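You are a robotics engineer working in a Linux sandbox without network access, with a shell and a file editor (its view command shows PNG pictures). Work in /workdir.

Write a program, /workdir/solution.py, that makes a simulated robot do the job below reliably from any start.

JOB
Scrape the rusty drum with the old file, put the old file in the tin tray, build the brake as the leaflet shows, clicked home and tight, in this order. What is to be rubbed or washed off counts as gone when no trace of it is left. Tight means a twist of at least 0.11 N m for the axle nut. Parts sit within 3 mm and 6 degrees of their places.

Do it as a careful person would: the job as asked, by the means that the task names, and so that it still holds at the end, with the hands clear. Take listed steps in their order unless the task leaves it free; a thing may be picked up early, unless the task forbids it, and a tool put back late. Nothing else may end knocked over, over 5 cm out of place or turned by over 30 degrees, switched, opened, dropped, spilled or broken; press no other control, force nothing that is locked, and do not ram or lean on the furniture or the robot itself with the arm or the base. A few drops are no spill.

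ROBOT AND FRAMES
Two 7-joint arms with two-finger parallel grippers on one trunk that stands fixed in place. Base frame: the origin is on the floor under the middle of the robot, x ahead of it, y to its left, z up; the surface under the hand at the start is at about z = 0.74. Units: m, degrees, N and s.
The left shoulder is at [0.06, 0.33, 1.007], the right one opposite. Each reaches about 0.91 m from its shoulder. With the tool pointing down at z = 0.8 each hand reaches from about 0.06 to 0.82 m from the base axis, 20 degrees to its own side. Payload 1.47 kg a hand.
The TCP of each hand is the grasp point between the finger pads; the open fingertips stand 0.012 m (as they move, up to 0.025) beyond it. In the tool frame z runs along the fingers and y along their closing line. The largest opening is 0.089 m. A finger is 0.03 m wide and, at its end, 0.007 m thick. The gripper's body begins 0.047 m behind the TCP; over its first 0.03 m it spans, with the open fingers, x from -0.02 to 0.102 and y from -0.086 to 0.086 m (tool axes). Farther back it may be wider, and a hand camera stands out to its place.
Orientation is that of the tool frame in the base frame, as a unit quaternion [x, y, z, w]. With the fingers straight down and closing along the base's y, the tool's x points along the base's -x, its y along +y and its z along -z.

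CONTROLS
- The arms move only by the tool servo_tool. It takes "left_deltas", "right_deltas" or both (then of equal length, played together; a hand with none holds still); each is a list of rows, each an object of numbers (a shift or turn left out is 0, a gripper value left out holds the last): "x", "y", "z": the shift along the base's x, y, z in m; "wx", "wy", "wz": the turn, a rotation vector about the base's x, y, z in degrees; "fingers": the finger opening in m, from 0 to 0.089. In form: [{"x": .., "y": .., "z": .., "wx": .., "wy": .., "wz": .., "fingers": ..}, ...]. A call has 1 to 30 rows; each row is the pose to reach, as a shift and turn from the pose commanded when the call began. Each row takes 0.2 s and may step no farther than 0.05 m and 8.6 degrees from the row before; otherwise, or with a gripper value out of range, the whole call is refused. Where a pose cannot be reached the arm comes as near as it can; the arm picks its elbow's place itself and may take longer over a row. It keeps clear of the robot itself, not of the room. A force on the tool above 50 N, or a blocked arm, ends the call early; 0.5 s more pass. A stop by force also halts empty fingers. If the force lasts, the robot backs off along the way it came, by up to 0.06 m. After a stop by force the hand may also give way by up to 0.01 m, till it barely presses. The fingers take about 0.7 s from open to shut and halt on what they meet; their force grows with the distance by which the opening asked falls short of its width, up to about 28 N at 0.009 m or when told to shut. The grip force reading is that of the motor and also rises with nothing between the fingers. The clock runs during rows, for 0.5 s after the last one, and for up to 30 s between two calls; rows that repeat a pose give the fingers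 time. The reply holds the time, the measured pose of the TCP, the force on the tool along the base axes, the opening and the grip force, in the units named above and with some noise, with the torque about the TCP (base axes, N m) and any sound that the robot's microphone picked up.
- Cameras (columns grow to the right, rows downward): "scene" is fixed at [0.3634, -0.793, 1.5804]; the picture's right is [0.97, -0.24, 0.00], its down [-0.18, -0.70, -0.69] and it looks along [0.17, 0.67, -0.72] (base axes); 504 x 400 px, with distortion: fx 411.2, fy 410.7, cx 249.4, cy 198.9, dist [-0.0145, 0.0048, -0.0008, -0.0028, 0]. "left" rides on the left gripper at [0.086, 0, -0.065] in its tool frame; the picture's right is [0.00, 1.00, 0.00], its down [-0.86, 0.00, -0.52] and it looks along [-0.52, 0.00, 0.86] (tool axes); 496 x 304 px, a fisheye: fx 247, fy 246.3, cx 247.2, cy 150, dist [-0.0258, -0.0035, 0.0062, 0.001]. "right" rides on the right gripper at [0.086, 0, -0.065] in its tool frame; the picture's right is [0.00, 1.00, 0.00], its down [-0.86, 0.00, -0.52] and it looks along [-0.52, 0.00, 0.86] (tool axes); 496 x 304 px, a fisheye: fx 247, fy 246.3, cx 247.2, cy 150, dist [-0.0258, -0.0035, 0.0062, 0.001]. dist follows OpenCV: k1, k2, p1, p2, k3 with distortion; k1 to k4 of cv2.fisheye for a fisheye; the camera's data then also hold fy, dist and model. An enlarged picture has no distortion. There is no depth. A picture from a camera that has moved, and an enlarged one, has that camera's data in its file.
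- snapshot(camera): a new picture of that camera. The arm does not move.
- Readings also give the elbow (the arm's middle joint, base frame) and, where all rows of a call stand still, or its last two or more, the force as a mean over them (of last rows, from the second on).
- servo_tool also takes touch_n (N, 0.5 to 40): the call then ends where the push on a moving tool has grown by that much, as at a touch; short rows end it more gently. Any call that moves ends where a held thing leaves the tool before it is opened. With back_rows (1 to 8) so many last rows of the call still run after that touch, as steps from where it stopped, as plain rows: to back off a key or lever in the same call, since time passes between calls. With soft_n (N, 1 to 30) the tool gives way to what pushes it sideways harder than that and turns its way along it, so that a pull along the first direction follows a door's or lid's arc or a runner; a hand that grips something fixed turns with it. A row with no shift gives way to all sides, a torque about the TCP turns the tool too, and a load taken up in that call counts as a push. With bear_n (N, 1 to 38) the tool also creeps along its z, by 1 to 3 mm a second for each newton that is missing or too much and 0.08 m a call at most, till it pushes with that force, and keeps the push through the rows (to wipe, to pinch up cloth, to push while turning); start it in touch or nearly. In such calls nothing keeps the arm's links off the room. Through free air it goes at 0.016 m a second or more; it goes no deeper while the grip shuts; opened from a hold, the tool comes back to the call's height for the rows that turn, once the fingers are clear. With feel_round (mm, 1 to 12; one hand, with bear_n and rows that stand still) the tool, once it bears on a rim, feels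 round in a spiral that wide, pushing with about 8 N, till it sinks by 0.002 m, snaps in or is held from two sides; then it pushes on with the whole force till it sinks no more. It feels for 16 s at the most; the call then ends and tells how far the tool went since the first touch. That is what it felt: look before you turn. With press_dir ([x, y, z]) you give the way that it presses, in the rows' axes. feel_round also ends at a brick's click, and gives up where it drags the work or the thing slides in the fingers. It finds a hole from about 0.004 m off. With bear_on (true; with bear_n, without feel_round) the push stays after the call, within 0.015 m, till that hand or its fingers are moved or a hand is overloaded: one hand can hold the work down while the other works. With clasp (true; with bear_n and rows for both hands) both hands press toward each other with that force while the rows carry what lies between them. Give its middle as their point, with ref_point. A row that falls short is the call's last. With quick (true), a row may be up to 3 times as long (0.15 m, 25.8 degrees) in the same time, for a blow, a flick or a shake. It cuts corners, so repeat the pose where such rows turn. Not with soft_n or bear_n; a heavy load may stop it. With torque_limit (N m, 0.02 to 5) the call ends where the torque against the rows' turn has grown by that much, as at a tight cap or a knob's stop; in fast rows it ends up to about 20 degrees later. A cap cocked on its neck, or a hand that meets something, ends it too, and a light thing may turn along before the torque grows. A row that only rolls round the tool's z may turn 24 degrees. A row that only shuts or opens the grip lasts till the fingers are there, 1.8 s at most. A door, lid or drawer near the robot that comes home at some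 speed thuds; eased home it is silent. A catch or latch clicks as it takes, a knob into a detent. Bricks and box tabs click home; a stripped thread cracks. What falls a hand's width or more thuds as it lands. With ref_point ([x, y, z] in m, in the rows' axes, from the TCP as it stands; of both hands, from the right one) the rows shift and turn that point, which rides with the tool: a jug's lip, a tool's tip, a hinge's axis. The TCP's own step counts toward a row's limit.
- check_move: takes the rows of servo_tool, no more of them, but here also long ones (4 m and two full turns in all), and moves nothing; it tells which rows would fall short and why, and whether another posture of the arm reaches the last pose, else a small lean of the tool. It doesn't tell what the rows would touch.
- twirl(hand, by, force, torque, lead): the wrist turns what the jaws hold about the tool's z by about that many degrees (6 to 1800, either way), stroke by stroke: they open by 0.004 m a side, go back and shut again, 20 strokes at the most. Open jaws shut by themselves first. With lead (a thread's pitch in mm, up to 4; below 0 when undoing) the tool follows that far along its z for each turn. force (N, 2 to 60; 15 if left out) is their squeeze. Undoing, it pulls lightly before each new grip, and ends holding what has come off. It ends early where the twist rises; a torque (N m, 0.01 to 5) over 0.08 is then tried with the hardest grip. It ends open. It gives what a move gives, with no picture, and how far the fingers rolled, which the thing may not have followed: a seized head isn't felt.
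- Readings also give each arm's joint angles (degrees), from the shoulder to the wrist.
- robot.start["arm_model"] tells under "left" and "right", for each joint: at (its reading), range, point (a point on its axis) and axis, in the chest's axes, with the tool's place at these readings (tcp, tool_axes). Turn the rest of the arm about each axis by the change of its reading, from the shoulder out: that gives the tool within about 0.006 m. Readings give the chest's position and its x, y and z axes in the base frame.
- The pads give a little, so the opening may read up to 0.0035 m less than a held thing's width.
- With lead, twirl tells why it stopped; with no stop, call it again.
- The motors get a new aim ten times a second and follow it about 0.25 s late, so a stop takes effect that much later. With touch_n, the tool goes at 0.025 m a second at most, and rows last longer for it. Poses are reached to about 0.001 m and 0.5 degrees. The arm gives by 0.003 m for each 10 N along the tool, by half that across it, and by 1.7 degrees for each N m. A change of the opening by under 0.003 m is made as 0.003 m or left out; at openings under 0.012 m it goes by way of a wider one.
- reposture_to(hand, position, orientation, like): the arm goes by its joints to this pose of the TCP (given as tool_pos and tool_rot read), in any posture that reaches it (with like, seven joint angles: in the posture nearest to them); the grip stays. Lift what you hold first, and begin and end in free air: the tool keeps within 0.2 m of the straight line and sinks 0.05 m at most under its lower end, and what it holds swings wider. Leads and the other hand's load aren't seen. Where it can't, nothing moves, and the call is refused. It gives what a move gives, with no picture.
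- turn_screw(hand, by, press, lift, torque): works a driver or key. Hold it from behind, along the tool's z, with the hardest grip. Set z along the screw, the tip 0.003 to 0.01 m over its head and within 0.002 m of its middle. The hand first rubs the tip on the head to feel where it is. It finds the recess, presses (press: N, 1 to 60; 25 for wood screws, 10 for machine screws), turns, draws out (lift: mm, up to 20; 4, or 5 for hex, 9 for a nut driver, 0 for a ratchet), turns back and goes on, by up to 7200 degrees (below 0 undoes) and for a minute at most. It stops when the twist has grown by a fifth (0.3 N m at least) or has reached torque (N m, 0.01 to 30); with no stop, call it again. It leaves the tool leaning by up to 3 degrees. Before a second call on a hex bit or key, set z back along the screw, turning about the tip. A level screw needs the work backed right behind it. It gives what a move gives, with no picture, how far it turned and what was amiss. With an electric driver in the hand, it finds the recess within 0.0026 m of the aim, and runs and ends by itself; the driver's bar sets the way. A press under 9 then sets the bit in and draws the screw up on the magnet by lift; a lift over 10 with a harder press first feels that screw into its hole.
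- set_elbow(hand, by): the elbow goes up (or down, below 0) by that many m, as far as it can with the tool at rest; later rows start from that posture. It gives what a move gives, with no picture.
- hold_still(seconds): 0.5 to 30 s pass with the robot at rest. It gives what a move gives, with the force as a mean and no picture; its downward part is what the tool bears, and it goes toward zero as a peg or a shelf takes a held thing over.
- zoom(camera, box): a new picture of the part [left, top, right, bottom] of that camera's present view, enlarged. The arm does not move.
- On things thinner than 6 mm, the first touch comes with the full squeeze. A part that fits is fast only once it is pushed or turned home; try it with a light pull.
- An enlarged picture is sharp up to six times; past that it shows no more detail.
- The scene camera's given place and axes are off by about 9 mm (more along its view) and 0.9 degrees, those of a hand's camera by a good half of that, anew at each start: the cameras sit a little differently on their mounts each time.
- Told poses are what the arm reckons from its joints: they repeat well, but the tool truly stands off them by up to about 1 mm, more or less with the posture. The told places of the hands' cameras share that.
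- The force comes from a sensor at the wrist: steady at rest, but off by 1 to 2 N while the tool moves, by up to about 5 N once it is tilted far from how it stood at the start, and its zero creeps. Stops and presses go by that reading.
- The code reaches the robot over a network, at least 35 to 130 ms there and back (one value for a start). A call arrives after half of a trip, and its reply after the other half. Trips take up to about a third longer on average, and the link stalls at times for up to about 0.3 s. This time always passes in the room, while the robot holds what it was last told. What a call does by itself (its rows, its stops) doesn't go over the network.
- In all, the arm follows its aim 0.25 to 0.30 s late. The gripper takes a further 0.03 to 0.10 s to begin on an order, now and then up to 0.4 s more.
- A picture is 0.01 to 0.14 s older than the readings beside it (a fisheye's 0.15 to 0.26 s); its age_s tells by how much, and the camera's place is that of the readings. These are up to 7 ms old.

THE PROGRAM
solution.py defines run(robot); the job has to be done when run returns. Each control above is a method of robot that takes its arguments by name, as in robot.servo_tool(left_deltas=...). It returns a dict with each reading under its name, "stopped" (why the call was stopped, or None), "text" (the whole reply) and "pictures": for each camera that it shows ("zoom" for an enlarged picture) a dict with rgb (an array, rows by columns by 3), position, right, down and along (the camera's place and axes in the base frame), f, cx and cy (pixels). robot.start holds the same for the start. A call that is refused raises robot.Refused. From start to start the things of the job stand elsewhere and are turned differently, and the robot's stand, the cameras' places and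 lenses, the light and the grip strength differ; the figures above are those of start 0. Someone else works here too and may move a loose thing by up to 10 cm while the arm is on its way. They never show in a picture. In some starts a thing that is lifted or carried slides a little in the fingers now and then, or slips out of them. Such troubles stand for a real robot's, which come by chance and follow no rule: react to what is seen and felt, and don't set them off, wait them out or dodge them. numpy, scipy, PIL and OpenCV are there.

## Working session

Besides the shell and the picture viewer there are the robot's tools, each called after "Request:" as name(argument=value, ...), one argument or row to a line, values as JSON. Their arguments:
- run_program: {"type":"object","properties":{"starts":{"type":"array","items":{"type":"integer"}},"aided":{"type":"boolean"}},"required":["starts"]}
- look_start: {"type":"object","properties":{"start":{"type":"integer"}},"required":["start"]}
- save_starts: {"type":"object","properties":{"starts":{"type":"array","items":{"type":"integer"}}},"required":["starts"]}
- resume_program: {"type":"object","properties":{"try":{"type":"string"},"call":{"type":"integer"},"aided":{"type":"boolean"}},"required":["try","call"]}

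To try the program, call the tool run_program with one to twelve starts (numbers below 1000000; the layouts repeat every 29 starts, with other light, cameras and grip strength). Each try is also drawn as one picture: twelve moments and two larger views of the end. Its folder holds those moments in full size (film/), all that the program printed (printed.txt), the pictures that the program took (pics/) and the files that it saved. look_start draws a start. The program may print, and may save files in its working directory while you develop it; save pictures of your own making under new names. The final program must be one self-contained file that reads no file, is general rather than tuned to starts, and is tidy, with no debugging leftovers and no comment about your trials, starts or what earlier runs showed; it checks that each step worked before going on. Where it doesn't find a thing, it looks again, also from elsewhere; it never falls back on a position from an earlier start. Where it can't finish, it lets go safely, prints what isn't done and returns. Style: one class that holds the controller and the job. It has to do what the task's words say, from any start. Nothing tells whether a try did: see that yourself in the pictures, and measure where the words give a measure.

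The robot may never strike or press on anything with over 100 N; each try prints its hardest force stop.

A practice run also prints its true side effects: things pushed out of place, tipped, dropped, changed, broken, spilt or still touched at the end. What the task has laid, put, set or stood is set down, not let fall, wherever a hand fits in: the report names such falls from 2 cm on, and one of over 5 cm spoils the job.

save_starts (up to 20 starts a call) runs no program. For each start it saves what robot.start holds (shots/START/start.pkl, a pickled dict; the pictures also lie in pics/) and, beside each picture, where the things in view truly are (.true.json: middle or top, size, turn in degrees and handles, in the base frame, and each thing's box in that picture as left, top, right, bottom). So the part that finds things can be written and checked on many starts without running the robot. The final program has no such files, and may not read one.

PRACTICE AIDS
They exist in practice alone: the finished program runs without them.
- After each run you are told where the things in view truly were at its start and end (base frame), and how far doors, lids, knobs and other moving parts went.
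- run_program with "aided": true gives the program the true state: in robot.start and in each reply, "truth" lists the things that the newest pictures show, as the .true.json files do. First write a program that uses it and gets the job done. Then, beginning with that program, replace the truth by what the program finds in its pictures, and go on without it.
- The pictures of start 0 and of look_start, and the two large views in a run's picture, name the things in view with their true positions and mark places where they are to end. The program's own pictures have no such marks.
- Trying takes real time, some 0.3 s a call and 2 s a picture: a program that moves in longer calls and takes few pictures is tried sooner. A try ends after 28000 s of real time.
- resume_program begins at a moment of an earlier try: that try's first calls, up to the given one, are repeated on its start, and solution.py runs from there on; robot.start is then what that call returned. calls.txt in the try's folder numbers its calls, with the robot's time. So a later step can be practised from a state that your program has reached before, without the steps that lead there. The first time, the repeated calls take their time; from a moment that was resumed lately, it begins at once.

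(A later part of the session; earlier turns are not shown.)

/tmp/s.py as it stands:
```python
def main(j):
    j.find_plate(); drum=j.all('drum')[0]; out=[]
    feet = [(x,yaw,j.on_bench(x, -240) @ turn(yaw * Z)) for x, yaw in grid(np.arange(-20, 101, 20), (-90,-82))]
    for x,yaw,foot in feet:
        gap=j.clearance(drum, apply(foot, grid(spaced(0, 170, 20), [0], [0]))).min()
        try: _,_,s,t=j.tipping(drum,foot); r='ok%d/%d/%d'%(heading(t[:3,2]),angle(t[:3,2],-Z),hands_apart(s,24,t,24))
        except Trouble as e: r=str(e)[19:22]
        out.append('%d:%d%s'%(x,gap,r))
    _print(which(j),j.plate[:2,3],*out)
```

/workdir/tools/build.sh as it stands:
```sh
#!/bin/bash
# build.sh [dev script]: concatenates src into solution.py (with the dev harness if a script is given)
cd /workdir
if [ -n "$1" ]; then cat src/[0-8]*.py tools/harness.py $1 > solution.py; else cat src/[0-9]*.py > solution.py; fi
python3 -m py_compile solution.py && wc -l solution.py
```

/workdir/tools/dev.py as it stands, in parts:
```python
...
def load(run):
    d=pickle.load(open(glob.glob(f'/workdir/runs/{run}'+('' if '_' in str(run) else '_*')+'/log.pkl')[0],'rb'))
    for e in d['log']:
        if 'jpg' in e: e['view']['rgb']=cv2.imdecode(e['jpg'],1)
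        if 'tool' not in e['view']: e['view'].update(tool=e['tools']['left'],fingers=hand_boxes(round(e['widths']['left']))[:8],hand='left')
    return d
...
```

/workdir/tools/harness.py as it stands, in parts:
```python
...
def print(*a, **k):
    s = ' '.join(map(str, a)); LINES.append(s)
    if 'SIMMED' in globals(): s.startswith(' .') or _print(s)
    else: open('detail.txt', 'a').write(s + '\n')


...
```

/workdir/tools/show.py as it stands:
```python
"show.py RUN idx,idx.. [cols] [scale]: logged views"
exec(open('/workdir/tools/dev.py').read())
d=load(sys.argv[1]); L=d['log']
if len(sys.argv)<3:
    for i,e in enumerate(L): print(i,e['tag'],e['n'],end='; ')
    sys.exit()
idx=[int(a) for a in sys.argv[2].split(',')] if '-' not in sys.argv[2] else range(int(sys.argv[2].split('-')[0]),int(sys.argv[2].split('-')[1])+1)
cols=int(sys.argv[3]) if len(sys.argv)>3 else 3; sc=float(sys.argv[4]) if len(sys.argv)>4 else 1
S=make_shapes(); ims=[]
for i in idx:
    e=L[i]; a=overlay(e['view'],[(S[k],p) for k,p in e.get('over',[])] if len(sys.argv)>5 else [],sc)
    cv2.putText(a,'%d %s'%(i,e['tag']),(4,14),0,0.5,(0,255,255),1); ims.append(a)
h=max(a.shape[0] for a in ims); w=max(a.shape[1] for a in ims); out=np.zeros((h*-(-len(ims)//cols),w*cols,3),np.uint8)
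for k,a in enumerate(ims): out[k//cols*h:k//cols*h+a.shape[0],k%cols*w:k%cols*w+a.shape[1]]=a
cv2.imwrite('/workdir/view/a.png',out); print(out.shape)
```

View /workdir/view/a.png

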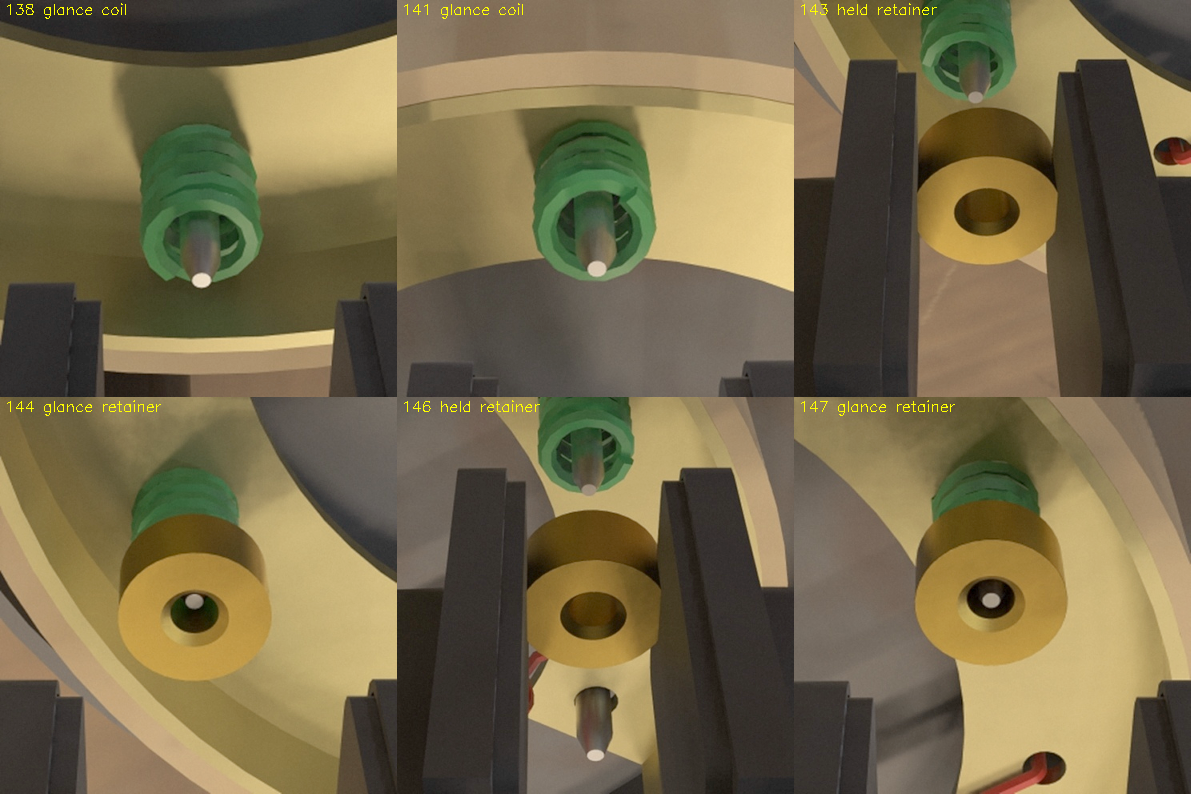

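```bash
cd /workdir && for f in runs/04[03]_start*/detail.txt; do echo "$f" | cut -c6-16; awk '/CHECKPOINT 9coil/{f=1} /CHECKPOINT 13bear/{f=0} f' $f | grep 'CHECKP\|picked\|touch [lr]\|heard\|glance\|Looking' | head -28 | sed 's/#[0-9]* t[0-9]* *//; s/== CHECKPOINT \([0-9a-z]*\).*/\n  \1:/; s/ F \[.*//; s/ *\[[0-9]*\] glance [a-z]* \(\[[^]]*\]\) \[[^]]*\] q/g\1/; s/touch [a-z]* off \(\[[^]]*\]\).*/T\1/; s/picked [a-z]* lean \([0-9]*\) \([lr]\)[a-z]* .*/p\1\2/; s/ *#[0-9]* servo: heard: //' | tr '\n' ' ' | sed 's/  *1\([012]\)/\n 1\1/g; s/  */ /g' | cut -c1-170; echo; done
```

```text
040_start10
 9coil: g[ 0.1 0.1 -0. ] 0.78 p0l T[-0.3 -0.2 -0.6] g[-0.2 0. 0. ] 0.66
 10coil: g[ 0.1 -0.2 0. ] 0.73 p0l T[ 1.4 -0.8 0.7] g[ 1.6 -0.5 -0.3] 0.73
 11retainer: g[ 0.1 0.5 -0.1] 0.94 p0r T[-0.4 -0.2 1.1] snap g[ 0. -0.2 -0.2] 0.97
 12retainer: g[-0.3 -0.4 -0. ] 0.96 p20l T[0.1 0.2 1. ] snap g[0.3 0. 0. ] 0.93 

040_start12
 9coil: g[ 0.1 0. -0. ] 0.77 p0l T[-0.1 0.1 -0.1] g[-0.2 0. -0.1] 0.73
 10coil: g[-0.1 -0.5 -0. ] 0.76 p0l T[ 0.5 -0.2 -0.1] g[ 0.4 -0.2 0.1] 0.78
 11retainer: g[-0. 0.1 -0. ] 0.95 p0r T[0.4 0.5 0.4] snap g[ 0.2 0.4 -0.2] 0.95
 12retainer: g[ 0.2 -0.4 -0.2] 0.96 p0l T[ 0.3 -0.2 1.1] g[0.5 0.1 0.9] 0.98 snap 

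040_start14
 9coil: g[ 0.1 -0.4 0. ] 0.79 p0l T[ 0.6 -0.1 0.3] g[-0.4 0.5 0.1] 0.82
 10coil: g[ 0.1 -0.2 0. ] 0.71 p10l T[ 0. -0.4 -0.2] g[-0.5 -0.6 -0.3] 0.78
 11retainer: g[ 0.1 0.3 -0.1] 0.97 p0l T[ 0.4 -0.2 0.5] g[-0.1 -0.2 1. ] 0.97 snap
 12retainer: g[-0. 0. -0.1] 0.97 p0r T[-0. 0.1 1. ] g[-0. -0.6 1. ] 0.94 snap 

040_start15
 9coil: g[-0. -0.4 -0. ] 0.84 p0l T[-0.1 0.5 -0.6] g[-0.1 0.7 0.4] 0.85
 10coil: g[-0.3 0.6 -0. ] 0.73 p7l g[-0.1 0.1 -0. ] 0.84 p0l T[ 0.7 -0.3 -0.2] g[ 0.6 -0.4 -0. ] 0.81
 11retainer: g[-0. 0.1 -0. ] 0.97 p10l T[0.1 0.2 1. ] snap g[-0. 0. -0.3] 0.92
 12retainer: g[0.3 0.3 0. ] 0.97 p10l T[ 0.3 -0.1 1.1] g[-0.2 0.3 1. ] 0.96 snap 

040_start16
 9coil: g[ 0.4 0.4 -0. ] 0.78 p0l T[ 0.1 -0.1 -0.4] g[-0.2 -0.1 -0. ] 0.81
 10coil: g[-0.2 -0.3 0. ] 0.73 p10l T[-0. -0.3 -0.5] g[-0.2 -0.9 -0.1] 0.85
 11retainer: g[ 0. 0.3 -0.2] 0.94 p0r T[-0.2 -0.2 1.2] g[-0. -0.2 0.8] 0.96 snap
 12retainer: g[ 0.2 0.2 -0.1] 0.97 p20l T[-0. -0.7 1.1] g[ 0.3 -0.4 0.9] 0.92 snap 

040_start18
 9coil: g[ 0.7 -0.2 -0. ] 0.77 p0l T[0.2 0.3 0.2] g[-0.1 0.4 0.3] 0.81
 10coil: g[-0. 0.1 0. ] 0.73 p9l T[-0.6 -0.1 0. ] g[-0.4 -0.1 0.2] 0.88
 11retainer: g[ 0.1 -0.3 0.1] 0.95 p0l T[ 0.7 -0.4 1.3] g[-0.3 -0.2 0.9] 0.97 snap
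 12retainer: g[-0.3 0.1 -0. ] 0.94 p20r T[0.1 0.1 0.9] g[ 0.1 -0.4 0.8] 0.93 snap 

040_start3/

040_start5/

043_start11

043_start12
 9coil: g[0. 0. 0.] None p0l T[-0.4 0.3 -0.3] g[-0.1 -0. -0.1] 0.75
 10coil: g[-0. 0.2 0. ] 0.77 p0l T[ 0.4 -0.3 -0.4] g[ 1. 0.3 -0.1] 0.7
 11retainer: g[0.6 0.3 0. ] 0.95 p0r T[0.5 0.3 1. ] snap
 12retainer: g[ 0.7 -0.2 -0.1] 0.96 p0l T[ 0.2 -0.4 0.8] g[ 0.1 -0.1 1.1] 0.98 snap 

043_start3/
 9coil: g[-0.4 0.1 -0. ] 0.74 p5l T[-0.3 -0. -0.9] g[-0.4 -0.4 -0.5] 0.84
 10coil: g[0. 0. 0.] None p10l T[-0.5 -0.3 -0.5] g[-0.2 -0.6 -0.1] 0.83
 11retainer: g[ 0.3 0.1 -0.2] 0.96 p0l T[0. 0. 0.7] g[-0.1 0.2 0.7] 0.98 snap
 12retainer: g[ 0.4 0.1 -0.1] 0.97 p10l T[-0.4 -0.3 0.9] snap 

043_start4/
 9coil: g[ 0.3 0.9 -0. ] 0.78 p0r T[ 0.2 -0.2 0. ] g[ 0.3 -0.3 0.2] 0.82
 10coil: g[ 0.2 -0.2 -0. ] 0.71 p0l T[ 0.7 -0.8 0.8] g[ 0.5 -0.5 -0.2] 0.83
 11retainer: g[ 0.5 0.4 -0.1] 0.97 p0r T[-0.1 0.1 0.9] g[-0.5 0. 1.1] 0.97 snap
 12retainer: g[-0. -0.2 -0.1] 0.96 p0l T[0. 0.1 0.9] g[-0.1 0.1 1.2] 0.96 snap 

043_start5/
 9coil: g[-0.2 -0.2 0. ] 0.84 p0l T[ 0.9 -0.1 0.9] g[ 0.9 -0.8 -0.7] 0.82
 10coil: g[-0.1 -0.6 -0. ] 0.82 p10l g[ 0. -0.3 -0. ] 0.8 p0r T[ 0.2 0.3 -0.3] g[-0.1 0.3 -0.2] 0.74
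 11retainer: g[ 0.1 0.5 -0.1] 0.96 p0r T[-0.2 -0.4 1. ] g[-0.3 -0. 1. ] 0.97 snap
 12retainer: g[ 0.3 0.2 -0.1] 0.94 p20l T[-0.3 -0.1 1. ] g[-0.4 0.1 0.9] 0.94 snap 

043_start6/

043_start8/
 9coil: g[ 0. -0.3 -0. ] 0.82 p0l T[-0.4 0.4 0.4] g[0.2 0.4 0.3] 0.78
 10coil: g[ 0.2 -1.1 0. ] 0.79 p10r T[-0.1 -0.3 -1.4] g[ 0.2 0.7 -0.3] 0.81
 11retainer: g[ 0. -0. -0.1] 0.96 p0l T[0.3 0. 1.3] g[0.1 0.1 0.9] 0.98 snap
 12retainer: g[-0.2 0. -0.1] 0.96 p10l T[-0.3 0.2 1. ] g[-0.1 0.2 1. ] 0.97 snap 

043_start9/
 9coil: g[ 0.3 -0.2 -0. ] 0.73 p0l T[-0. 0.3 1. ] g[-0.2 0.3 0.3] 0.79
 10coil: g[ 0.4 -0.6 -0. ] 0.84 p0l T[ 0.2 0.3 -0.7] g[ 0.1 -0.3 0.3] 0.83
 11retainer: g[ 0.1 0.3 -0.1] 0.97 p0l T[0.1 0.1 0.9] g[0.1 0.3 0.7] 0.98 snap
 12retainer: g[-0.7 -0.1 0.1] 0.95 p0l T[ 0.1 0.1 -1.2] g[ 0.7 -0.3 -0.9] 0.97 Looking again: the retainer is not home g[-0.5 -0.3 0. ] 0.97 p0l g[ 0.1 -0. 0. ] 0.96 p0l 
```

```bash
cd /workdir && awk '/CHECKPOINT 10coil/{f=1} /CHECKPOINT 11retainer/{f=0} f' runs/043_start9/detail.txt | sed -n '/held coil/,$p' | cut -c1-140;  awk '/CHECKPOINT 12retainer/{f=1} f' runs/043_start9/detail.txt | sed -n '/held retainer/,$p' | head -20 | cut -c1-140; ls shots/9/pics 2>/dev/null; ls shots/9
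```

```text
   [140] held coil [-0.2 -0.3 -0.3] [-0.1 -0.1  0. ] q 0.84
 .#895 t1525 servo l [663.7  30.4 869.3] F [ 0.2  0.8 -0.1] M [-12   4  -1] w13.2 g28 n2 
 .#896 t1526 servo l [663.9  31.5 870.8] F [0.1 0.6 0.1] M [-9  2  0] w13.2 g28 n2 
 .#897 t1527 servo l [663.8  30.5 870.7] F [0.1 0.7 0. ] M [-10   2  -1] w13.2 g28 n2 
 .#899 t1530 servo l [663.9  31.3 844.5] F [-0.1  0.6  0.7] M [-9  2  0] w13.2 g28 n2 {'touch_n': 3}
#899 t1530   touch left off [ 0.2  0.3 -0.7] [-0.   0.1 -0.1] F [-0.1  0.6  0.7] w 13.2
 .#900 t1532 servo l [664.   31.3 844.5] F [-0.8  1.   5.8] M [-8  3 -2] w13.2 g28 n8 {'bear_n': 6}
#900 t1532   press 6 {'upright': np.False_} left off [ 0.3  0.3 -0.7] [-0.3 -0.2 -0.1] F [-0.8  1.   5.8] w 13.2
 .#901 t1533 servo l [664.   31.3 844.5] F [0.  0.8 4.5] M [-10   3  -1] w13.2 g28 n3 
 .#902 t1534 servo l [664.   31.4 844.5] F [0.3 0.1 2.7] M [-16   3   0] w13.2 g28 n3 
 .#903 t1536 servo l [664.   31.4 844.5] F [-0.4  0.6  2.6] M [-10  -1  -1] w13.2 g28 n3 
#903 t1536   unloaded left off [ 0.3  0.4 -0.7] [-0.   0.1 -0.1] F [-0.4  0.6  2.6] w 13.2
 .#904 t1537 servo l [663.7  31.9 843.3] F [-0.1  0.6  0. ] M [-10  -2  -1] w18.5 g0 n1 
 .#905 t1538 servo l [663.5  31.7 884. ] F [ 0.   0.7 -0.2] M [-11   0  -1] w18.5 g0 n2 
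   [141] glance coil [ 0.1 -0.3  0.3] [-0. -0. -0.] q 0.83
   [146] held retainer [-0.3 -0.1 -0.7] [0.1 0.2 0. ] q 0.94
 .#970 t1616 servo l [664.3  21.7 868.7] F [ 0.1  0.8 -0.1] M [-12   3  -2] w14.7 g28 n2 
 .#971 t1617 servo l [664.6  21.  868.4] F [ 0.2  0.7 -0.1] M [-11   3  -2] w14.7 g28 n2 
 .#972 t1618 servo l [664.6  21.  868.5] F [ 0.1  0.9 -0.3] M [-14   3  -1] w14.7 g28 n2 
 .#974 t1621 servo l [664.6  21.3 857.4] F [-0.2  0.9  2.8] M [-16   6  -1] w14.7 g28 n2 {'touch_n': 3}
#974 t1621   touch left off [ 0.1  0.1 -1.2] [-0.1 -0.  -0.1] F [-0.2  0.9  2.8] w 14.7
 .#975 t1623 servo l [664.9  21.2 857.4] F [-1.1  0.9  6.4] M [-12  10  -1] w14.7 g28 n8 {'bear_n': 6}
#975 t1623   press 6 {'upright': np.False_} left off [ 0.4 -0.  -1.2] [-0.1 -0.1 -0.1] F [-1.1  0.9  6.4] w 14.7
 .#976 t1625 servo l [664.8  21.2 857.4] F [-2.3  2.3 15.6] M [-5  8 -1] w14.7 g28 n8 {'bear_n': 14}
#976 t1625   press 14  left off [ 0.3 -0.  -1.2] [-0.2 -0.6  0. ] F [-2.3  2.3 15.6] w 14.7
 .#977 t1626 servo l [664.9  21.2 857.4] F [-0.3  0.6  9.3] M [-12   1  -1] w14.7 g28 n3 
 .#978 t1627 servo l [664.9  21.2 857.4] F [0.  1.  5.9] M [-14  -3  -1] w14.7 g27 n3 
 .#979 t1628 servo l [665.1  21.2 857.4] F [-0.2  0.5  4.1] M [-15  -2  -2] w14.7 g28 n3 
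#979 t1628   unloaded left off [ 0.6 -0.  -1.2] [-0.1 -0.1 -0.1] F [-0.2  0.5  4.1] w 14.7
 .#980 t1630 servo l [665.   21.3 857.4] F [0.  0.8 0. ] M [-12   1  -1] w21.1 g0 n1 
 .#981 t1631 servo l [663.5  21.9 894.8] F [ 0.4  0.5 -0.6] M [-7  8 -2] w21.1 g0 n2 
   [147] glance retainer [ 0.7 -0.3 -0.9] [-0.1 -0.2  0. ] q 0.97
 .#984 t1633 servo l [663.6  22.  894.5] F [0.1 1.  0.1] M [-15   3  -1] w0.0 g22 n1 
 .#985 t1634 servo l [664.2  21.9 874.8] F [-0.1  0.7 -0.1] M [-10   1  -1] w0.0 g22 n2 
 .#986 t1635 servo l [664.2  21.9 875. ] F [-0.1  1.   0. ] M [-14   1  -2] w0.0 g21 n2 
000_left.json
000_left.png
000_left.true.json
000_right.json
000_right.png
000_right.true.json
000_scene.json
000_scene.png
000_scene.true.json
pics
start.pkl
```

```bash
cd /workdir && cat tools/resume.py; awk '/CHECKPOINT 7spring/{f=1} f' runs/043_start6/detail.txt | grep -v '^ \.\|posture off' | head -75 | cut -c1-150
```

```text
"resume.py RUN_startS checkpoint script.py: builds solution.py that goes on from that checkpoint"
import sys, pickle, subprocess
d=pickle.load(open(f'/workdir/runs/{sys.argv[1]}/log.pkl','rb')); n,b=d['check'][sys.argv[2]]
open('/tmp/s.py','w').write('RESUME=(%r,%d,%r)\n'%(sys.argv[2],n,b.hex())+open(sys.argv[3]).read())
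subprocess.run(['/workdir/tools/build.sh','/tmp/s.py']); print('call',n)
== CHECKPOINT 7spring call 832 t1457
   [167] glance spring [ 0.1 -0.2 -0.1] [ 0. -0.  0.] q 0.81
#844 t1492 picked spring lean 2 left [540.6 274.9 798.6] F [1.2 0.4 0.6] w 9.9
   [168] held spring [ 1.  -0.6  0. ] [-0.   1.9 -0. ] q 0.92
#861 t1516 taken over right [362.6 -19.2 989.5] F [ 0.2 -0.6 -0.3] w 9.9
   [169] held spring [-1.   0.  -0.1] [ 0.  -0.3 -0.3] q 0.87
#870 t1527   touch right off [-0.2 -0.1  1. ] [ 0.1  0.3 -0.3] F [-0.2 -0.4  0.8] w 9.9
#871 t1529   press 6 {'upright': np.False_} right off [0.5 0.2 0.5] [ 0.2  0.  -0.3] F [-0.7 -0.3  6.2] w 9.9
#872 t1531   press 14  right off [0.4 0.3 0.1] [ 0.6 -0.2 -0.1] F [-2.9 -2.6 15.7] w 9.9
#875 t1535   unloaded right off [-0.4 -0.2  1. ] [ 0.2  0.2 -0.3] F [0.3 0.4 3.1] w 9.9
   [170] glance spring [-0.5  0.  -0. ] [-0.   0.1 -0.4] q 0.81
#889 t1555   press 8  left off [ 0.5 -1.3  0.3] [0. 0. 0.] F [0.8 2.  8.2] w 0.0
#890 t1557   press 20  left off [ 0.5 -1.1  0.1] [0. 0. 0.] F [-1.4  2.8 22. ] w 0.0
   #891 servo: heard: snap
#891 t1560   press 30  left off [-0.1 -0.8 -0.8] [0. 0. 0.] F [-6.   5.2 32.8] w 0.0
   poked spring True
== CHECKPOINT 8spring call 895 t1564
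   [171] glance spring [-3.  -0.9  0. ] [ 0.  -0.   0.6] q 0.74
#909 t1588 picked spring lean 3 right [293.4 311.8 798.7] F [ 0.  -0.2 -0.5] w 10.5
   [172] held spring [ 0.3  0.2 -0.3] [0.1 0.3 0.4] q 0.72
#925 t1610 taken over left [391.2  72.9 988.6] F [0.8 0.6 0.8] w 10.5
   [173] held spring [-0.5 -0.1 -0.4] [0.2 0.2 0.3] q 0.78
#934 t1621   touch left off [-0.3 -0.1  9.8] [-0.2  0.  -0.4] F [0.8 0.2 1.8] w 10.5
#935 t1623   press 6 {'upright': np.True_} left off [-0.1 -0.2  9.6] [-0.  -0.1 -0.1] F [-0.3  1.3  5. ] w 10.5
   #936 servo: the left tool went since the first touch: [0.0014, 0.0007, -0.0093] | stopped in row 2 (left hand): it sank and bears again, or is held
#936 t1628   press 10 {'feel_round': 2} left off [1.5 0.2 0.3] [ 0.1 -0.3 -0.1] F [0.7 1.  1.6] w 9.9
#937 t1630   press 14  left off [1.5 0.2 0.2] [ 0.3 -0.5 -0. ] F [-2.4  3.2 14.9] w 9.9
#940 t1634   unloaded left off [0.8 0.5 0.2] [ 0.2 -0.3 -0.1] F [0.6 0.7 2. ] w 9.9
   [174] glance spring [0.7 0.  0.1] [-0.  -0.   0.5] q 0.62
#953 t1649   press 8  left off [ 0.  -0.  -0.9] [0. 0. 0.] F [-0.8  1.6  7.9] w 0.0
#954 t1652   press 20  left off [ 0.  -0.  -0.9] [0. 0. 0.] F [-4.7  4.3 22.4] w 0.0
#955 t1654   press 30  left off [-0.1  0.1 -1. ] [0. 0. 0.] F [-7.2  7.5 32.5] w 0.0
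   poked spring False
Looking again: the spring is not home
#1012 t1722 surveyed
   #1030 servo: heard: snap
   [191] examine spring False [393.5  38.7 819.4] tilt 0
Looking again: the spring is not where it was drawn
#1090 t1860 surveyed
#1099 t1879   press 8  left off [-0.2 -0.  -0.8] [0. 0. 0.] F [-0.5  1.2  8. ] w 0.0
#1100 t1881   press 20  left off [-0.3  0.1 -0.9] [0. 0. 0.] F [-4.5  3.6 22.6] w 0.0
#1101 t1883   press 30  left off [-0.4  0.2 -0.9] [0. 0. 0.] F [-7.7  6.  32.7] w 0.0
   poked spring False
Looking again: the spring is not home
#1156 t1948 surveyed
   [223] examine spring False [392.9  40.7 819.7] tilt 0
Looking again: the spring is not where it was drawn
#1234 t2087 surveyed
#1243 t2106   press 8  left off [-0.2 -0.4 -0.6] [0. 0. 0.] F [-1.7  2.4  9.9] w 0.0
#1244 t2108   press 20  left off [-0.3 -0.3 -0.7] [0. 0. 0.] F [-3.9  3.6 20.8] w 0.0
#1245 t2110   press 30  left off [-0.4 -0.3 -0.7] [0. 0. 0.] F [-8.   6.3 32.6] w 0.0
   poked spring False
Looking again: the spring is not home
#1299 t2176 surveyed
   [255] examine spring False [392.9  40.8 819.8] tilt 0
Looking again: the spring is not where it was drawn
Stopped, because it went wrong too often
Not done: fitting the spring, fitting the coil, fitting the coil, fitting the retainer, fitting the retainer, fitting the bearing, fitting the spacer,
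```

```bash
cd /workdir && python3 - <<'E'
import json,glob
for s in (9,6,8):
    for cam in ('scene','left'):
        d=json.load(open(f'shots/{s}/pics/000_{cam}.true.json'))
        L=d if isinstance(d,list) else d.get('things',d)
        for t in L:
            if 'retainer' in str(t.get('name')) or ('hold' in str(t.get('name')) and s==9): print(s,cam,t)
E
python3 tools/show.py 043_start9 142,145,166,211,162,207 3 0.7
```

```text
9 scene {'name': 'spring retainer', 'centre': [0.589, 0.346, 0.744], 'size': [0.016, 0.016, 0.008], 'yaw': -64.0, 'tilt': 180, 'foot_top_z': [0.74, 0.748], 'box': [185, 247, 190, 253]}
9 scene {'name': 'spring retainer', 'centre': [0.677, 0.501, 0.756], 'size': [0.016, 0.016, 0.008], 'yaw': 110.0, 'tilt': 0, 'foot_top_z': [0.752, 0.76], 'box': [132, 274, 138, 280]}
9 left {'name': 'spring retainer', 'centre': [0.589, 0.346, 0.744], 'size': [0.016, 0.016, 0.008], 'yaw': -64.0, 'tilt': 180, 'foot_top_z': [0.74, 0.748]}
9 left {'name': 'spring retainer', 'centre': [0.677, 0.501, 0.756], 'size': [0.016, 0.016, 0.008], 'yaw': 110.0, 'tilt': 0, 'foot_top_z': [0.752, 0.76]}
6 scene {'name': 'spring retainer', 'centre': [0.312, 0.422, 0.747], 'size': [0.016, 0.016, 0.008], 'yaw': -68.0, 'tilt': 90, 'foot_top_z': [0.737, 0.758], 'box': [251, 345, 261, 357]}
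6 scene {'name': 'spring retainer', 'centre': [0.471, 0.298, 0.744], 'size': [0.016, 0.016, 0.008], 'yaw': 19.0, 'tilt': 180, 'foot_top_z': [0.74, 0.748], 'box': [242, 289, 251, 297]}
6 left {'name': 'spring retainer', 'centre': [0.312, 0.422, 0.747], 'size': [0.016, 0.016, 0.008], 'yaw': -68.0, 'tilt': 90, 'foot_top_z': [0.737, 0.758], 'box': [362, 46, 371, 54]}
6 left {'name': 'spring retainer', 'centre': [0.471, 0.298, 0.744], 'size': [0.016, 0.016, 0.008], 'yaw': 19.0, 'tilt': 180, 'foot_top_z': [0.74, 0.748]}
8 scene {'name': 'spring retainer', 'centre': [0.383, 0.373, 0.744], 'size': [0.016, 0.016, 0.008], 'yaw': 55.0, 'tilt': 0, 'foot_top_z': [0.74, 0.748]}
8 scene {'name': 'spring retainer', 'centre': [0.693, 0.481, 0.744], 'size': [0.016, 0.016, 0.008], 'yaw': 101.0, 'tilt': 0, 'foot_top_z': [0.74, 0.748], 'box': [145, 312, 150, 318]}
8 left {'name': 'spring retainer', 'centre': [0.383, 0.373, 0.744], 'size': [0.016, 0.016, 0.008], 'yaw': 55.0, 'tilt': 0, 'foot_top_z': [0.74, 0.748], 'box': [372, 72, 382, 82]}
8 left {'name': 'spring retainer', 'centre': [0.693, 0.481, 0.744], 'size': [0.016, 0.016, 0.008], 'yaw': 101.0, 'tilt': 0, 'foot_top_z': [0.74, 0.748]}
(694, 1041, 3)
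```

View /workdir/view/a.png

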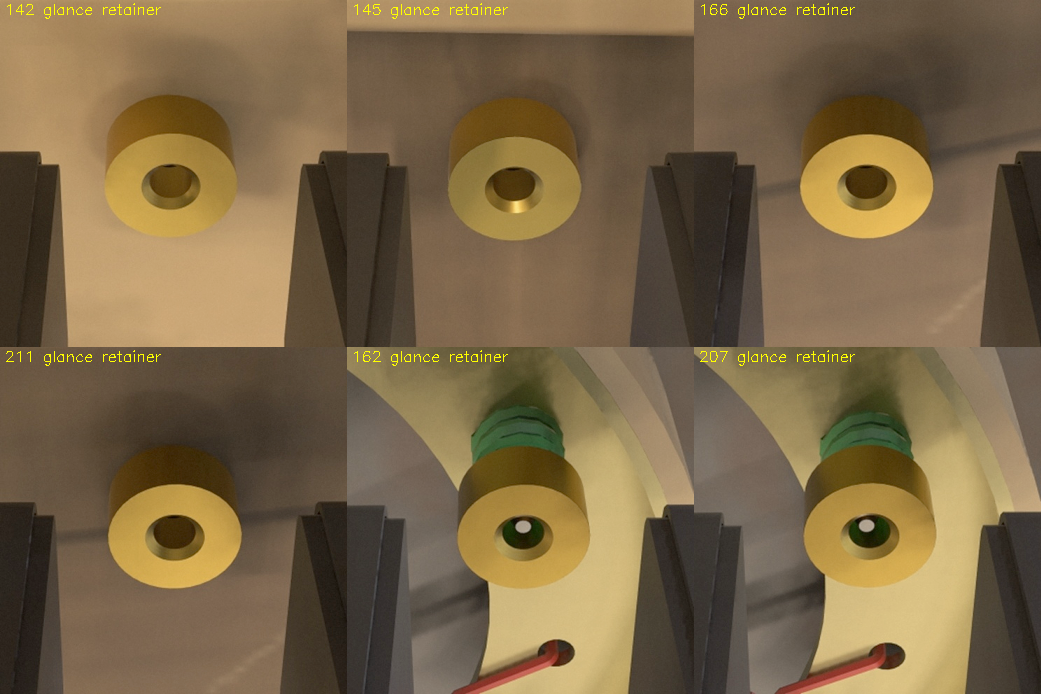

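```bash
cd /workdir && python3 - <<'E'
import json,glob,collections
tab=collections.defaultdict(lambda: collections.defaultdict(list))
for s in range(20):
    seen={}
    for f in glob.glob(f'shots/{s}/pics/*.true.json'):
        d=json.load(open(f)); L=d if isinstance(d,list) else d.get('things',d)
        for t in L:
            if 'tilt' in t: seen[(t['name'],tuple(t['centre']))]=t
    for (n,c),t in seen.items(): tab[n][t['tilt']].append(s)
    print(s,[(c,t['tilt']) for (n,c),t in seen.items() if 'retainer' in n])
for n in tab: print(n,{k:(v if len(v)<14 else len(v)) for k,v in sorted(tab[n].items())})
E
for f in runs/04[03]_start*/detail.txt; do echo -n "$f" | cut -c6-16 | tr '\n' ' '; grep 'picked retainer\|poked retainer' $f | head -4 | sed 's/#[0-9]* t[0-9]* picked retainer lean//; s/ F .*//' | tr '\n' ' '; echo; done
```

```text
0 [((0.818, 0.184, 0.744), 0)]
1 [((0.459, 0.39, 0.756), 0), ((0.359, 0.453, 0.744), 0)]
2 [((0.408, 0.446, 0.744), 0), ((0.743, 0.096, 0.744), 0)]
3 [((0.629, 0.474, 0.744), 0), ((0.605, 0.227, 0.756), 0)]
4 [((0.36, 0.279, 0.756), 0), ((0.335, 0.507, 0.744), 0)]
5 [((0.368, 0.263, 0.744), 0), ((0.48, 0.276, 0.756), 0)]
6 [((0.312, 0.422, 0.747), 90), ((0.471, 0.298, 0.744), 180)]
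7 [((0.63, 0.382, 0.756), 0), ((0.325, 0.238, 0.744), 0)]
8 [((0.383, 0.373, 0.744), 0), ((0.693, 0.481, 0.744), 0)]
9 [((0.589, 0.346, 0.744), 180), ((0.677, 0.501, 0.756), 0)]
10 [((0.415, 0.136, 0.744), 0), ((0.828, 0.234, 0.744), 0)]
11 [((0.857, 0.512, 0.744), 0), ((0.618, 0.418, 0.756), 0)]
12 [((0.476, 0.224, 0.744), 0), ((0.266, 0.308, 0.744), 0)]
13 [((0.481, 0.339, 0.756), 0), ((0.394, 0.257, 0.744), 0)]
14 [((0.631, 0.373, 0.756), 0), ((0.461, 0.114, 0.744), 0)]
15 [((0.771, 0.434, 0.744), 0), ((0.762, 0.243, 0.744), 0)]
16 [((0.564, 0.237, 0.756), 0), ((0.376, 0.265, 0.744), 0)]
17 [((0.62, 0.339, 0.756), 0), ((0.252, 0.481, 0.744), 0)]
18 [((0.787, -0.03, 0.744), 0), ((0.545, 0.418, 0.744), 0)]
19 [((0.639, 0.245, 0.756), 0), ((0.337, 0.195, 0.744), 0)]
old file {0: 19, 1: [8]}
rusty drum {0: 20}
new brake shoe {0: 40}
hold-down spring {0: 26}
wheel bearing {0: 39, 20: [13]}
bearing spacer {0: 20}
wheel cylinder {86: 19, 153: [1]}
return spring {0: [8], 90: 33, 98: [6], 132: [10], 164: [16], 177: [0, 4], 180: [7]}
spring retainer {0: 36, 90: [6], 180: [6, 9]}
axle nut {0: 19, 36: [7]}
grease cap {0: [1, 2, 3, 7, 11, 13, 14, 15, 16], 16: [0, 9]}
tin tray {0: [0, 9]}
040_start10  0 right [415.7 136.6 796.5]  20 left [829.5 233.2 800.2] 
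040_start12  0 right [267.4 307.1 795.8]  0 left [476.5 224.5 795.8]    poked retainer True 
040_start14  0 left [630.9 372.  808.1]    poked retainer True  0 right [460.9 114.3 796.6]    poked retainer True 
040_start15  10 left [763.2 243.  799. ]  10 left [770.7 433.9 797.9]    poked retainer True 
040_start16  0 right [376.6 266.2 796.4]    poked retainer True  20 left [564.4 236.2 810.7]    poked retainer True 
040_start18  0 left [544.7 416.9 797.3]    poked retainer True  20 right [788.2 -29.7 799.2]    poked retainer True 
040_start3/ 
040_start5/ 
043_start11 
043_start12  0 right [266.5 307.5 796.1]  0 left [476.1 223.7 795.9]    poked retainer True 
043_start3/  0 left [629.6 474.2 796.3]    poked retainer True  10 left [601.4 227.7 810.4] 
043_start4/  0 right [360.  278.5 807.6]    poked retainer True  0 left [334.9 507.4 795.8]    poked retainer True 
043_start5/  0 right [368.6 264.1 796.4]    poked retainer True  20 left [480.8 276.6 811.8]    poked retainer True 
043_start6/ 
043_start8/  0 left [693.3 481.8 796.9]    poked retainer True  10 left [382.4 374.1 799.3]    poked retainer True 
043_start9/  0 left [678.1 503.5 807.9]    poked retainer True  0 left [587.7 347.4 796.6]    poked retainer False 
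```

```bash
cd /workdir
cat src/58_grasping.py src/60_handling.py
```

```text
    # ------------------------------------------------------------ choosing grasps

    def options(self, hand, kind, pose, points, spare):
        """For a part at this pose: each grasp's least cost, and a function that works a grasp out."""
        arm, grasps = self.arm[hand], self.grasps(kind)
        tools = (pose @ grasps["spins"])[None] @ grasps["tool"][:, None]
        points = points[norm(points - pose[:3, 3]) < 330]
        wide = opened(grasps["width"], spare)
        boxes = hand_boxes(wide)
        corners = corners_of(boxes).T + (fingertip(grasps["width"]) - fingertip(wide)) * Z[:, None]
        tips = (tools[..., :3, :3] @ corners[:, :8] + tools[..., :3, 3:]).swapaxes(-1, -2)
        gaps = np.minimum((tips[..., 2] - self.ground(tips)).min(-1),
                          (tools[..., 2, :3] @ corners).min(-1) + tools[..., 2, 3] - self.table)
        costs = np.where((gaps > 0.3) & (angle(tools[..., :3, 2], -Z) < 66),
                         strain(arm, tools) + np.maximum(1.3 - gaps, 0), np.inf)

        @cache
        def work_out(index):
            best = np.inf, None
            for spin in np.argsort(costs[index]):
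                tool, cost = tools[index, spin], costs[index, spin]
                if cost >= best[0]:
                    break
                room = self.room(tool, boxes, points, 4, 3)
                cost += 0.12 * max(4 - room, 0) ** 2
                if room > 0.8 and cost < best[0] and np.isfinite(strain(arm, lifted(tool, 25))) \
                        and all(self.room(lifted(tool, h), boxes, points, 1) > 0.8 for h in (0.6, 8, 20, 40)) \
                        and posture(arm, tool) is not None:
                    best = cost, tool
            return best

        return costs.min(1), work_out

    def cheapest(self, kind, *ends, patience=600):
        """The grasp that suits all these options best: cost, grip and a tool pose for each."""
        own = self.grasps(kind)["cost"]
        least, best = own + sum(bound for bound, _ in ends), (np.inf, None, None)
        for index in np.argsort(least)[:patience]:
            if least[index] >= best[0] - 0.05:
                break
            cost, tools = own[index], []
            for _, work_out in ends:
                if cost < best[0]:
                    more, tool = work_out(index)
                    cost, tools = cost + more, tools + [tool]
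            if cost < best[0]:
                best = cost, self.grasps(kind)["tool"][index], tools
        return best

    # ------------------------------------------------------------ handling parts
    # A grip is the tool's pose in a thing's axes; a load's "held" is its pose in the tool's axes.

    def span(self, thing):
        """Lowest and highest level of a thing."""
        heights = apply(thing["pose"], self.shapes[thing["kind"]]["skin"])[:, 2]
        return heights.min(), heights.max()

    def holds(self, hand):
        grasps = self.grasps(self.load[hand]["kind"])
        return max(grasps["least"] - 5.5, 1.2) < self.width(hand) < grasps["width"] + 2.5

    def check_hold(self, hand):
        if not self.holds(hand):
            raise Surprise("the " + self.load[hand]["kind"] + " is not held")

    def reach(self, hand, tool):
        """Goes the last bit to a grasp, minding touches, and backs off if the fingers meet something early."""
        start = self.tool(hand)
        self.move(hand, tool, touch_n=4)
        if norm((self.tool(hand) - tool)[:3, 3]) > 3.5:
            self.move(hand, start)
            raise Surprise("the fingers met something")

    def close_on(self, hand, thing, grip, tool):
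        """Shuts the fingers on a thing that was planned to be taken with this grip and tool pose."""
        self.fingers(hand, 0)
        thing["held"] = shift(apply(inv(self.tool(hand)), tool[:3, 3]) * [1, 0, 1]) @ inv(grip)
        self.load[hand] = thing

    def let_go(self, hand, spare=5):
        thing, self.load[hand] = self.load[hand], None
        thing["pose"] = self.tool(hand) @ thing["held"]
        self.fingers(hand, opened(self.grasps(thing["kind"])["width"], spare))

    def pick(self, hand, thing, grip, tool):
        """Takes a thing with this grip; a last look from just above corrects the tool pose."""
        width = self.grasps(thing["kind"])["width"]
        height = max(18, self.span(thing)[1] + 8 - apply(tool, corners_of(hand_boxes(width)[:1]))[:, 2].min())
        self.park(OTHER[hand])
        self.fingers(hand, opened(width))
        self.travel(hand, lifted(tool, height))
        pose, borne = self.glance(hand, thing, (2, 2, 0.3, 0.01, 0.01, 2))
        if borne is not None and borne < 0.5:
            self.forget(thing)
            raise Surprise("the " + thing["kind"] + " is not where it was")
        tool, thing["pose"] = placed(tool, apply(pose @ inv(thing["pose"]), tool[:3, 3])), pose
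        self.align(hand, lifted(tool, height))
        self.reach(hand, tool)
        self.close_on(hand, thing, grip, tool)
        self.follow({hand: between(self.aim[hand], lifted(self.aim[hand], 30), 15)}, touch_n=10)
        self.check_hold(hand)

    def check_load(self, hand):
        """Looks how the load truly sits between the fingers; it may have slid or swung."""
        thing = self.load[hand]
        twisted = 6 * (thing["kind"] == "shoe")
        for span, swings, limits in ((3, (0, 0, 0), (1.5, 0.4, 1, 0.5, 4, 0.5)),
                                     (12, (0, 20, twisted), (8, 0.4, 8, 0.5 + twisted / 2, 15, 0.5 + twisted))):
            self.check_hold(hand)
            thing["pose"] = self.tool(hand) @ thing["held"]
            pose, borne = self.glance(hand, thing, limits, self.tool(hand), span, swings)
            if borne is None:
                return
            if borne > 0.5:
                thing["held"] = inv(self.tool(hand)) @ pose
                return

    def set_down(self, hand, release, rest):
        """Lets the load go at this pose, or where it first touches, and looks how it came to rest."""
        thing = self.load[hand]
        self.travel(hand, lifted(release @ inv(thing["held"]), 25))
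        self.check_load(hand)
        self.move(hand, lifted(release @ inv(thing["held"]), 8))
        self.move(hand, lifted(release @ inv(thing["held"]), -4), touch_n=2)
        self.let_go(hand, 9)
        self.rise(hand, 45)
        thing.update(pose=rest, doubtful=False)
        if not self.examine(thing, 12):
            self.forget(thing)
            raise Surprise("the " + thing["kind"] + " did not stay where it was put")

    def stages(self, thing, *hands):
        """Ways to set a part down within reach of these hands: cost, pose at which it is let go, pose in which it comes to rest."""
        tilt, kind = angle(thing["pose"][:3, 2], Z), thing["kind"]
        ways = [(0, 0, 0)]
        if kind == "spring":
            ways = [(12, max(tilt, 90), max(tilt, 90))]
        elif tilt > 45 and kind == "shoe":
            ways += [(12, 90, 90)]
        elif tilt > 45 and kind != "file":
            ways = [(0, 0, 0), (0.6, 20, 0), (0.6, -20, 0), (7, 90, 90), (7.5, 105, 90), (12, tilt, tilt)]
            ways += [(1.5, 40, 0), (1.5, -40, 0)] * (kind in ("bearing", "retainer", "nut"))
        spots = self.plate[:3, 3] + grid(np.arange(-230, 151, 10), np.arange(-60, 481, 10), [0])
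        spots[:, 2] = self.ground(spots)
        spots = spots[norm((spots - self.plate[:3, 3])[:, :2]) > 150]
        shoulders, others = [self.arm[hand]["shoulder"] for hand in hands], KDTree(self.obstacles(thing)[::2, :2])
        awkward = np.max([((norm((spots - shoulder)[:, :2]) - 510) / 90) ** 2 for shoulder in shoulders], 0)
        inward = heading(shoulders[0] - spots.mean(0))
        for cost, release, rest in ways:
            for yaw in range(0, 360, 45) if kind in LONG else (0, 60, -60):
                poses = [turn((inward + yaw) * Z) @ turn(a * Y) for a in (release, rest)]
                skins = [apply(pose, self.shapes[kind]["skin"]) for pose in poses]
                bases = [np.r_[skin[:, :2].mean(0), skin[:, 2].min()] for skin in skins]
                footprint = np.unique(np.round((skins[1] - bases[1])[:, :2] / 8), axis=0) * 8
                free = others.query(spots[:, None, :2] + footprint, distance_upper_bound=60)[0].min(1).clip(1, 60)
                rating = np.where(free > 11, awkward + 60 / free, np.inf)
                if np.isfinite(rating.min()):
                    yield (cost + 0.3 * rating.min(),
                           *(shift(spots[rating.argmin()] - base) @ pose for base, pose in zip(bases, poses)))

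    def put_aside(self, hand):
        """Sets the load down on a free spot."""
        thing = self.load[hand]
        grasps, points = self.grasps(thing["kind"]), self.obstacles(thing)
        ways = [(cost, release @ spin, rest) for cost, release, rest in self.stages(thing, hand) for spin in grasps["spins"]]
        paths = [[lifted(release @ inv(thing["held"]), height) for height in (3, 30)] for _, release, _ in ways]
        best = self.choose("set the " + thing["kind"] + " down", hand, paths, np.array([way[0] for way in ways]),
                           hand_boxes(opened(grasps["width"])), points)
        self.set_down(hand, *ways[best][1:])

    def put_finger(self, thing, point, lean, way=np.zeros(3)):
        """Sets shut fingertips on a point of a thing, so that they can go on along the way.

        Gives the hand, the force that it felt in free air and the height from which it came.
        """
        points, options = self.obstacles(thing), []
        for hand, arm in self.arm.items():
            outward, angles = heading(point - arm["shoulder"]), grid(np.arange(-lean, lean + 1, 7), np.arange(-150, 151, 15))
            tools = np.array([placed(turn(tilt * compass(outward - 90)) @ downward(outward + yaw), point)
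                              @ shift(0, 0, -fingertip(0)) for tilt, yaw in angles])
            paths = [[lifted(tool, 30), tool, shift(way) @ tool] for tool in tools]
            options += [(cost, hand, tools[i]) for cost, i in islice(self.easiest(
                hand, paths, np.abs(angles[:, 0]) / 4 + 10 * np.abs(tools[:, 2, 0]), hand_boxes(0), points), 1)]
        if not options:
            raise Trouble("the " + thing["kind"] + " cannot be reached")
        _, hand, tool = min(options, key=lambda option: option[0])
        height = max(10, (points[norm((points - point)[:, :2]) < 12, 2] - point[2]).max(initial=0) + 5)
        self.park(OTHER[hand])
        self.fingers(hand, 0)
        self.travel(hand, lifted(tool, height))
        self.align(hand, lifted(tool, height))
        free = self.force(hand)
        self.move(hand, lifted(tool, -3), touch_n=3)
        return hand, free, height

    def slide(self, thing):
        """Draws a part that cannot be grasped to where it has more room and is easier to reach."""
        skin, (centre, _) = apply(thing["pose"], self.shapes[thing["kind"]]["skin"]), self.ball(thing)
        point = skin[np.argmax(skin[:, 2] - norm((skin - centre)[:, :2]) / 3)]
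        points = self.obstacles(thing)
        others = KDTree(points[points[:, 2] < point[2] + 60, :2])

        def rating(way):
            gaps = [others.query(skin[::3, :2] + k * way[:2])[0].min() for k in np.linspace(0, 1, 12)]
            stretch = min(abs(norm((centre + way - arm["shoulder"])[:2]) - 490) for arm in self.arm.values())
            inside = apply(inv(self.plate), centre + way)[0] > BENCH[0, 0] + 50
            return (stretch / 130) ** 2 + 60 / (gaps[-1] + 1) + 30 * (min(gaps) < min(gaps[0] - 1, 4)) + 90 * (not inside)

        way = min((length * compass(bearing) for length, bearing in grid((25, 50, 80), np.arange(0, 360, 15))), key=rating)
        hand, free, _ = self.put_finger(thing, point, 49, way)
        self.press(hand, 4, 0.8)
        self.follow({hand: between(self.aim[hand], shift(way) @ self.aim[hand], 4)}, bear_n=4, press_dir=[0, 0, -1])
        self.unload(hand, free)
        self.rise(hand, 45)
        thing["pose"] = shift(way) @ thing["pose"]
        if not self.examine(thing, 14):
            self.forget(thing)
            raise Surprise("the " + thing["kind"] + " is not where it was drawn")

    def meeting(self, grips):
        """Where in the air a part is best passed between hands that hold it with these grips."""
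        left, right = grips["left"][:3, 2], grips["right"][:3, 2]
        across = unit(right - left) if norm(right - left) > 0.1 else grips["left"][:3, 0]
        own = inv(frame(across, left + right + 0.01 * grips["left"][:3, 0]))
        poses = np.array([shift(x, y, self.table + 230) @ turn(yaw * Z) @ turn(tilt * Y) @ frame(Y, -Z) @ own
                          for x, y, yaw, tilt in grid(self.plate[0, 3] + [-170, -130], (-60, 0, 60), (-40, -20, 0, 20, 40),
                                                      np.arange(-180, 180, 20))])
        cost = sum(strain(self.arm[hand], poses @ grip) for hand, grip in grips.items())
        for i in np.argsort(cost)[:12]:
            if np.isfinite(cost[i]) and all(posture(self.arm[hand], drawn_back(poses[i] @ grip, back)) is not None
                                            for hand, grip in grips.items() for back in (0, 130)):
                return cost[i], poses[i]
        return np.inf, None

    def ranked(self, kind, end, count=60):
        """The best grasps under these options, as (cost, grip, tool pose)."""
        grasps, (bound, work_out), found = self.grasps(kind), end, []
        for index in np.argsort(grasps["cost"] + bound)[:min(6 * count, np.isfinite(bound).sum())]:
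            cost, tool = work_out(index)
            if tool is not None:
                found.append((cost + grasps["cost"][index], grasps["tool"][index], tool))
        return sorted(found, key=lambda option: option[0])[:count]

    def passing(self, kind, giver, gives, takes):
        """The cheapest pair of ranked grasps that lets the giver pass a part to the other hand, and where."""
        wide, best = opened(self.grasps(kind)["width"]), (np.inf, None, None, None)
        for give, take in sorted(((g, t) for g in gives for t in takes), key=lambda pair: pair[0][0] + pair[1][0]):
            cost = give[0] + take[0]
            if cost + 2.5 > best[0]:
                break
            if all(hands_apart(drawn_back(give[1], one), wide, drawn_back(take[1], other), wide) > 4
                   for one, other in ((0, 0), (0, 20), (20, 0), (0, 50), (50, 0))):
                more, pose = self.meeting({giver: give[1], OTHER[giver]: take[1]})
                if cost + more < best[0]:
                    best = cost + more, give, take, pose
        return best

    def hand_over(self, giver, grip, pose):
        """Passes the giver's load, held at this pose, to the other hand, which takes it with this grip."""
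        taker, thing, tool = OTHER[giver], self.load[giver], pose @ grip
        wide = opened(self.grasps(thing["kind"])["width"])
        self.travel(giver, pose @ inv(thing["held"]))
        self.check_load(giver)
        self.align(giver, pose @ inv(thing["held"]))
        self.fingers(taker, wide)
        self.travel(taker, drawn_back(tool, 130))
        self.check_hold(giver)
        self.align(taker, drawn_back(tool, 40))
        self.reach(taker, tool)
        self.load[giver] = None
        self.close_on(taker, thing, grip, tool)
        self.fingers(giver, wide)
        self.follow({giver: between(self.aim[giver], drawn_back(self.aim[giver], 110), 20)})
        self.park(giver)
        self.check_hold(taker)

    def plans(self, thing, goal):
        """Ways to get a part to its goal: cost, the first hand, its grip and tool pose, and what comes then."""
        kind, points, best = thing["kind"], self.obstacles(thing), np.inf
        takes = {hand: self.options(hand, kind, thing["pose"], points, 9) for hand in self.arm}
        puts = {hand: self.options(hand, kind, goal, points, 5) for hand in self.arm}
        for bound, _ in puts.values():
            bound[~self.grasps(kind)["final"]] = np.inf
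        hands = [hand for hand in self.arm if np.isfinite(takes[hand][0]).any()]
        last = min(self.arm, key=lambda hand: puts[hand][0].min() + 2 * (hand not in hands))
        for hand in hands if not thing.get("doubtful") else ():
            cost, grip, tools = self.cheapest(kind, takes[hand], puts[hand])
            if grip is not None:
                best = min(best, cost)
                yield cost, hand, grip, tools[0], dict(place=tools[1] @ inv(grip))
        for extra, release, rest, hand in sorted(((*stage, hand) for hand in hands for stage in self.stages(thing, hand, last)),
                                                 key=lambda stage: stage[0]):
            if extra + 3.5 > best:
                break
            cost, grip, tools = self.cheapest(kind, takes[hand], self.options(hand, kind, release, points, 5))
            if grip is not None and 0.3 * cost + extra + 3 < best:
                after = min(self.cheapest(kind, self.options(then, kind, rest, points, 9), puts[then])[0] for then in self.arm)
                best = min(best, cost := 0.3 * cost + extra + 1.5 + min(after, 25))
                yield cost, hand, grip, tools[0], dict(release=tools[1] @ inv(grip), rest=rest)
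        for hand in hands if best > 9 else ():
            cost, give, take, pose = self.passing(kind, hand, self.ranked(kind, takes[hand]), self.ranked(kind, puts[OTHER[hand]]))
            if pose is not None:
                yield cost + 2, hand, *give[1:], dict(meeting=pose, grip=take[1], place=take[2] @ inv(take[1]))

    def fetch(self, kind, goal):
        """Gets a loose part into a hand with a grip that suits the goal; gives the hand and the part's pose there."""
        for _ in range(7):
            loose = [thing for thing in self.all(kind) if not thing.get("fixed")]
            astray = [thing for thing in loose if norm((self.ball(thing)[0] - goal[:3, 3])[:2]) < 170
                      and self.span(thing)[1] > self.plate[2, 3]]
            plans = [(thing, *plan) for thing in astray or loose for plan in self.plans(thing, goal)]
            if not plans:
                if not self.examine(thing := (astray or loose)[0], 12):
                    self.forget(thing)
                    raise Surprise("the " + kind + " is not where it was")
                if not any(self.plans(thing, goal)):
                    self.slide(thing)
                continue
            thing, _, hand, grip, tool, then = min(plans, key=lambda plan: plan[1])
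            self.pick(hand, thing, grip, tool)
            if "release" in then:
                self.set_down(hand, **then)
                continue
            if "meeting" in then:
                self.hand_over(hand, then["grip"], then["meeting"])
                hand = OTHER[hand]
            return hand, then["place"]
        raise Trouble("the " + kind + " could not be taken the right way")
```

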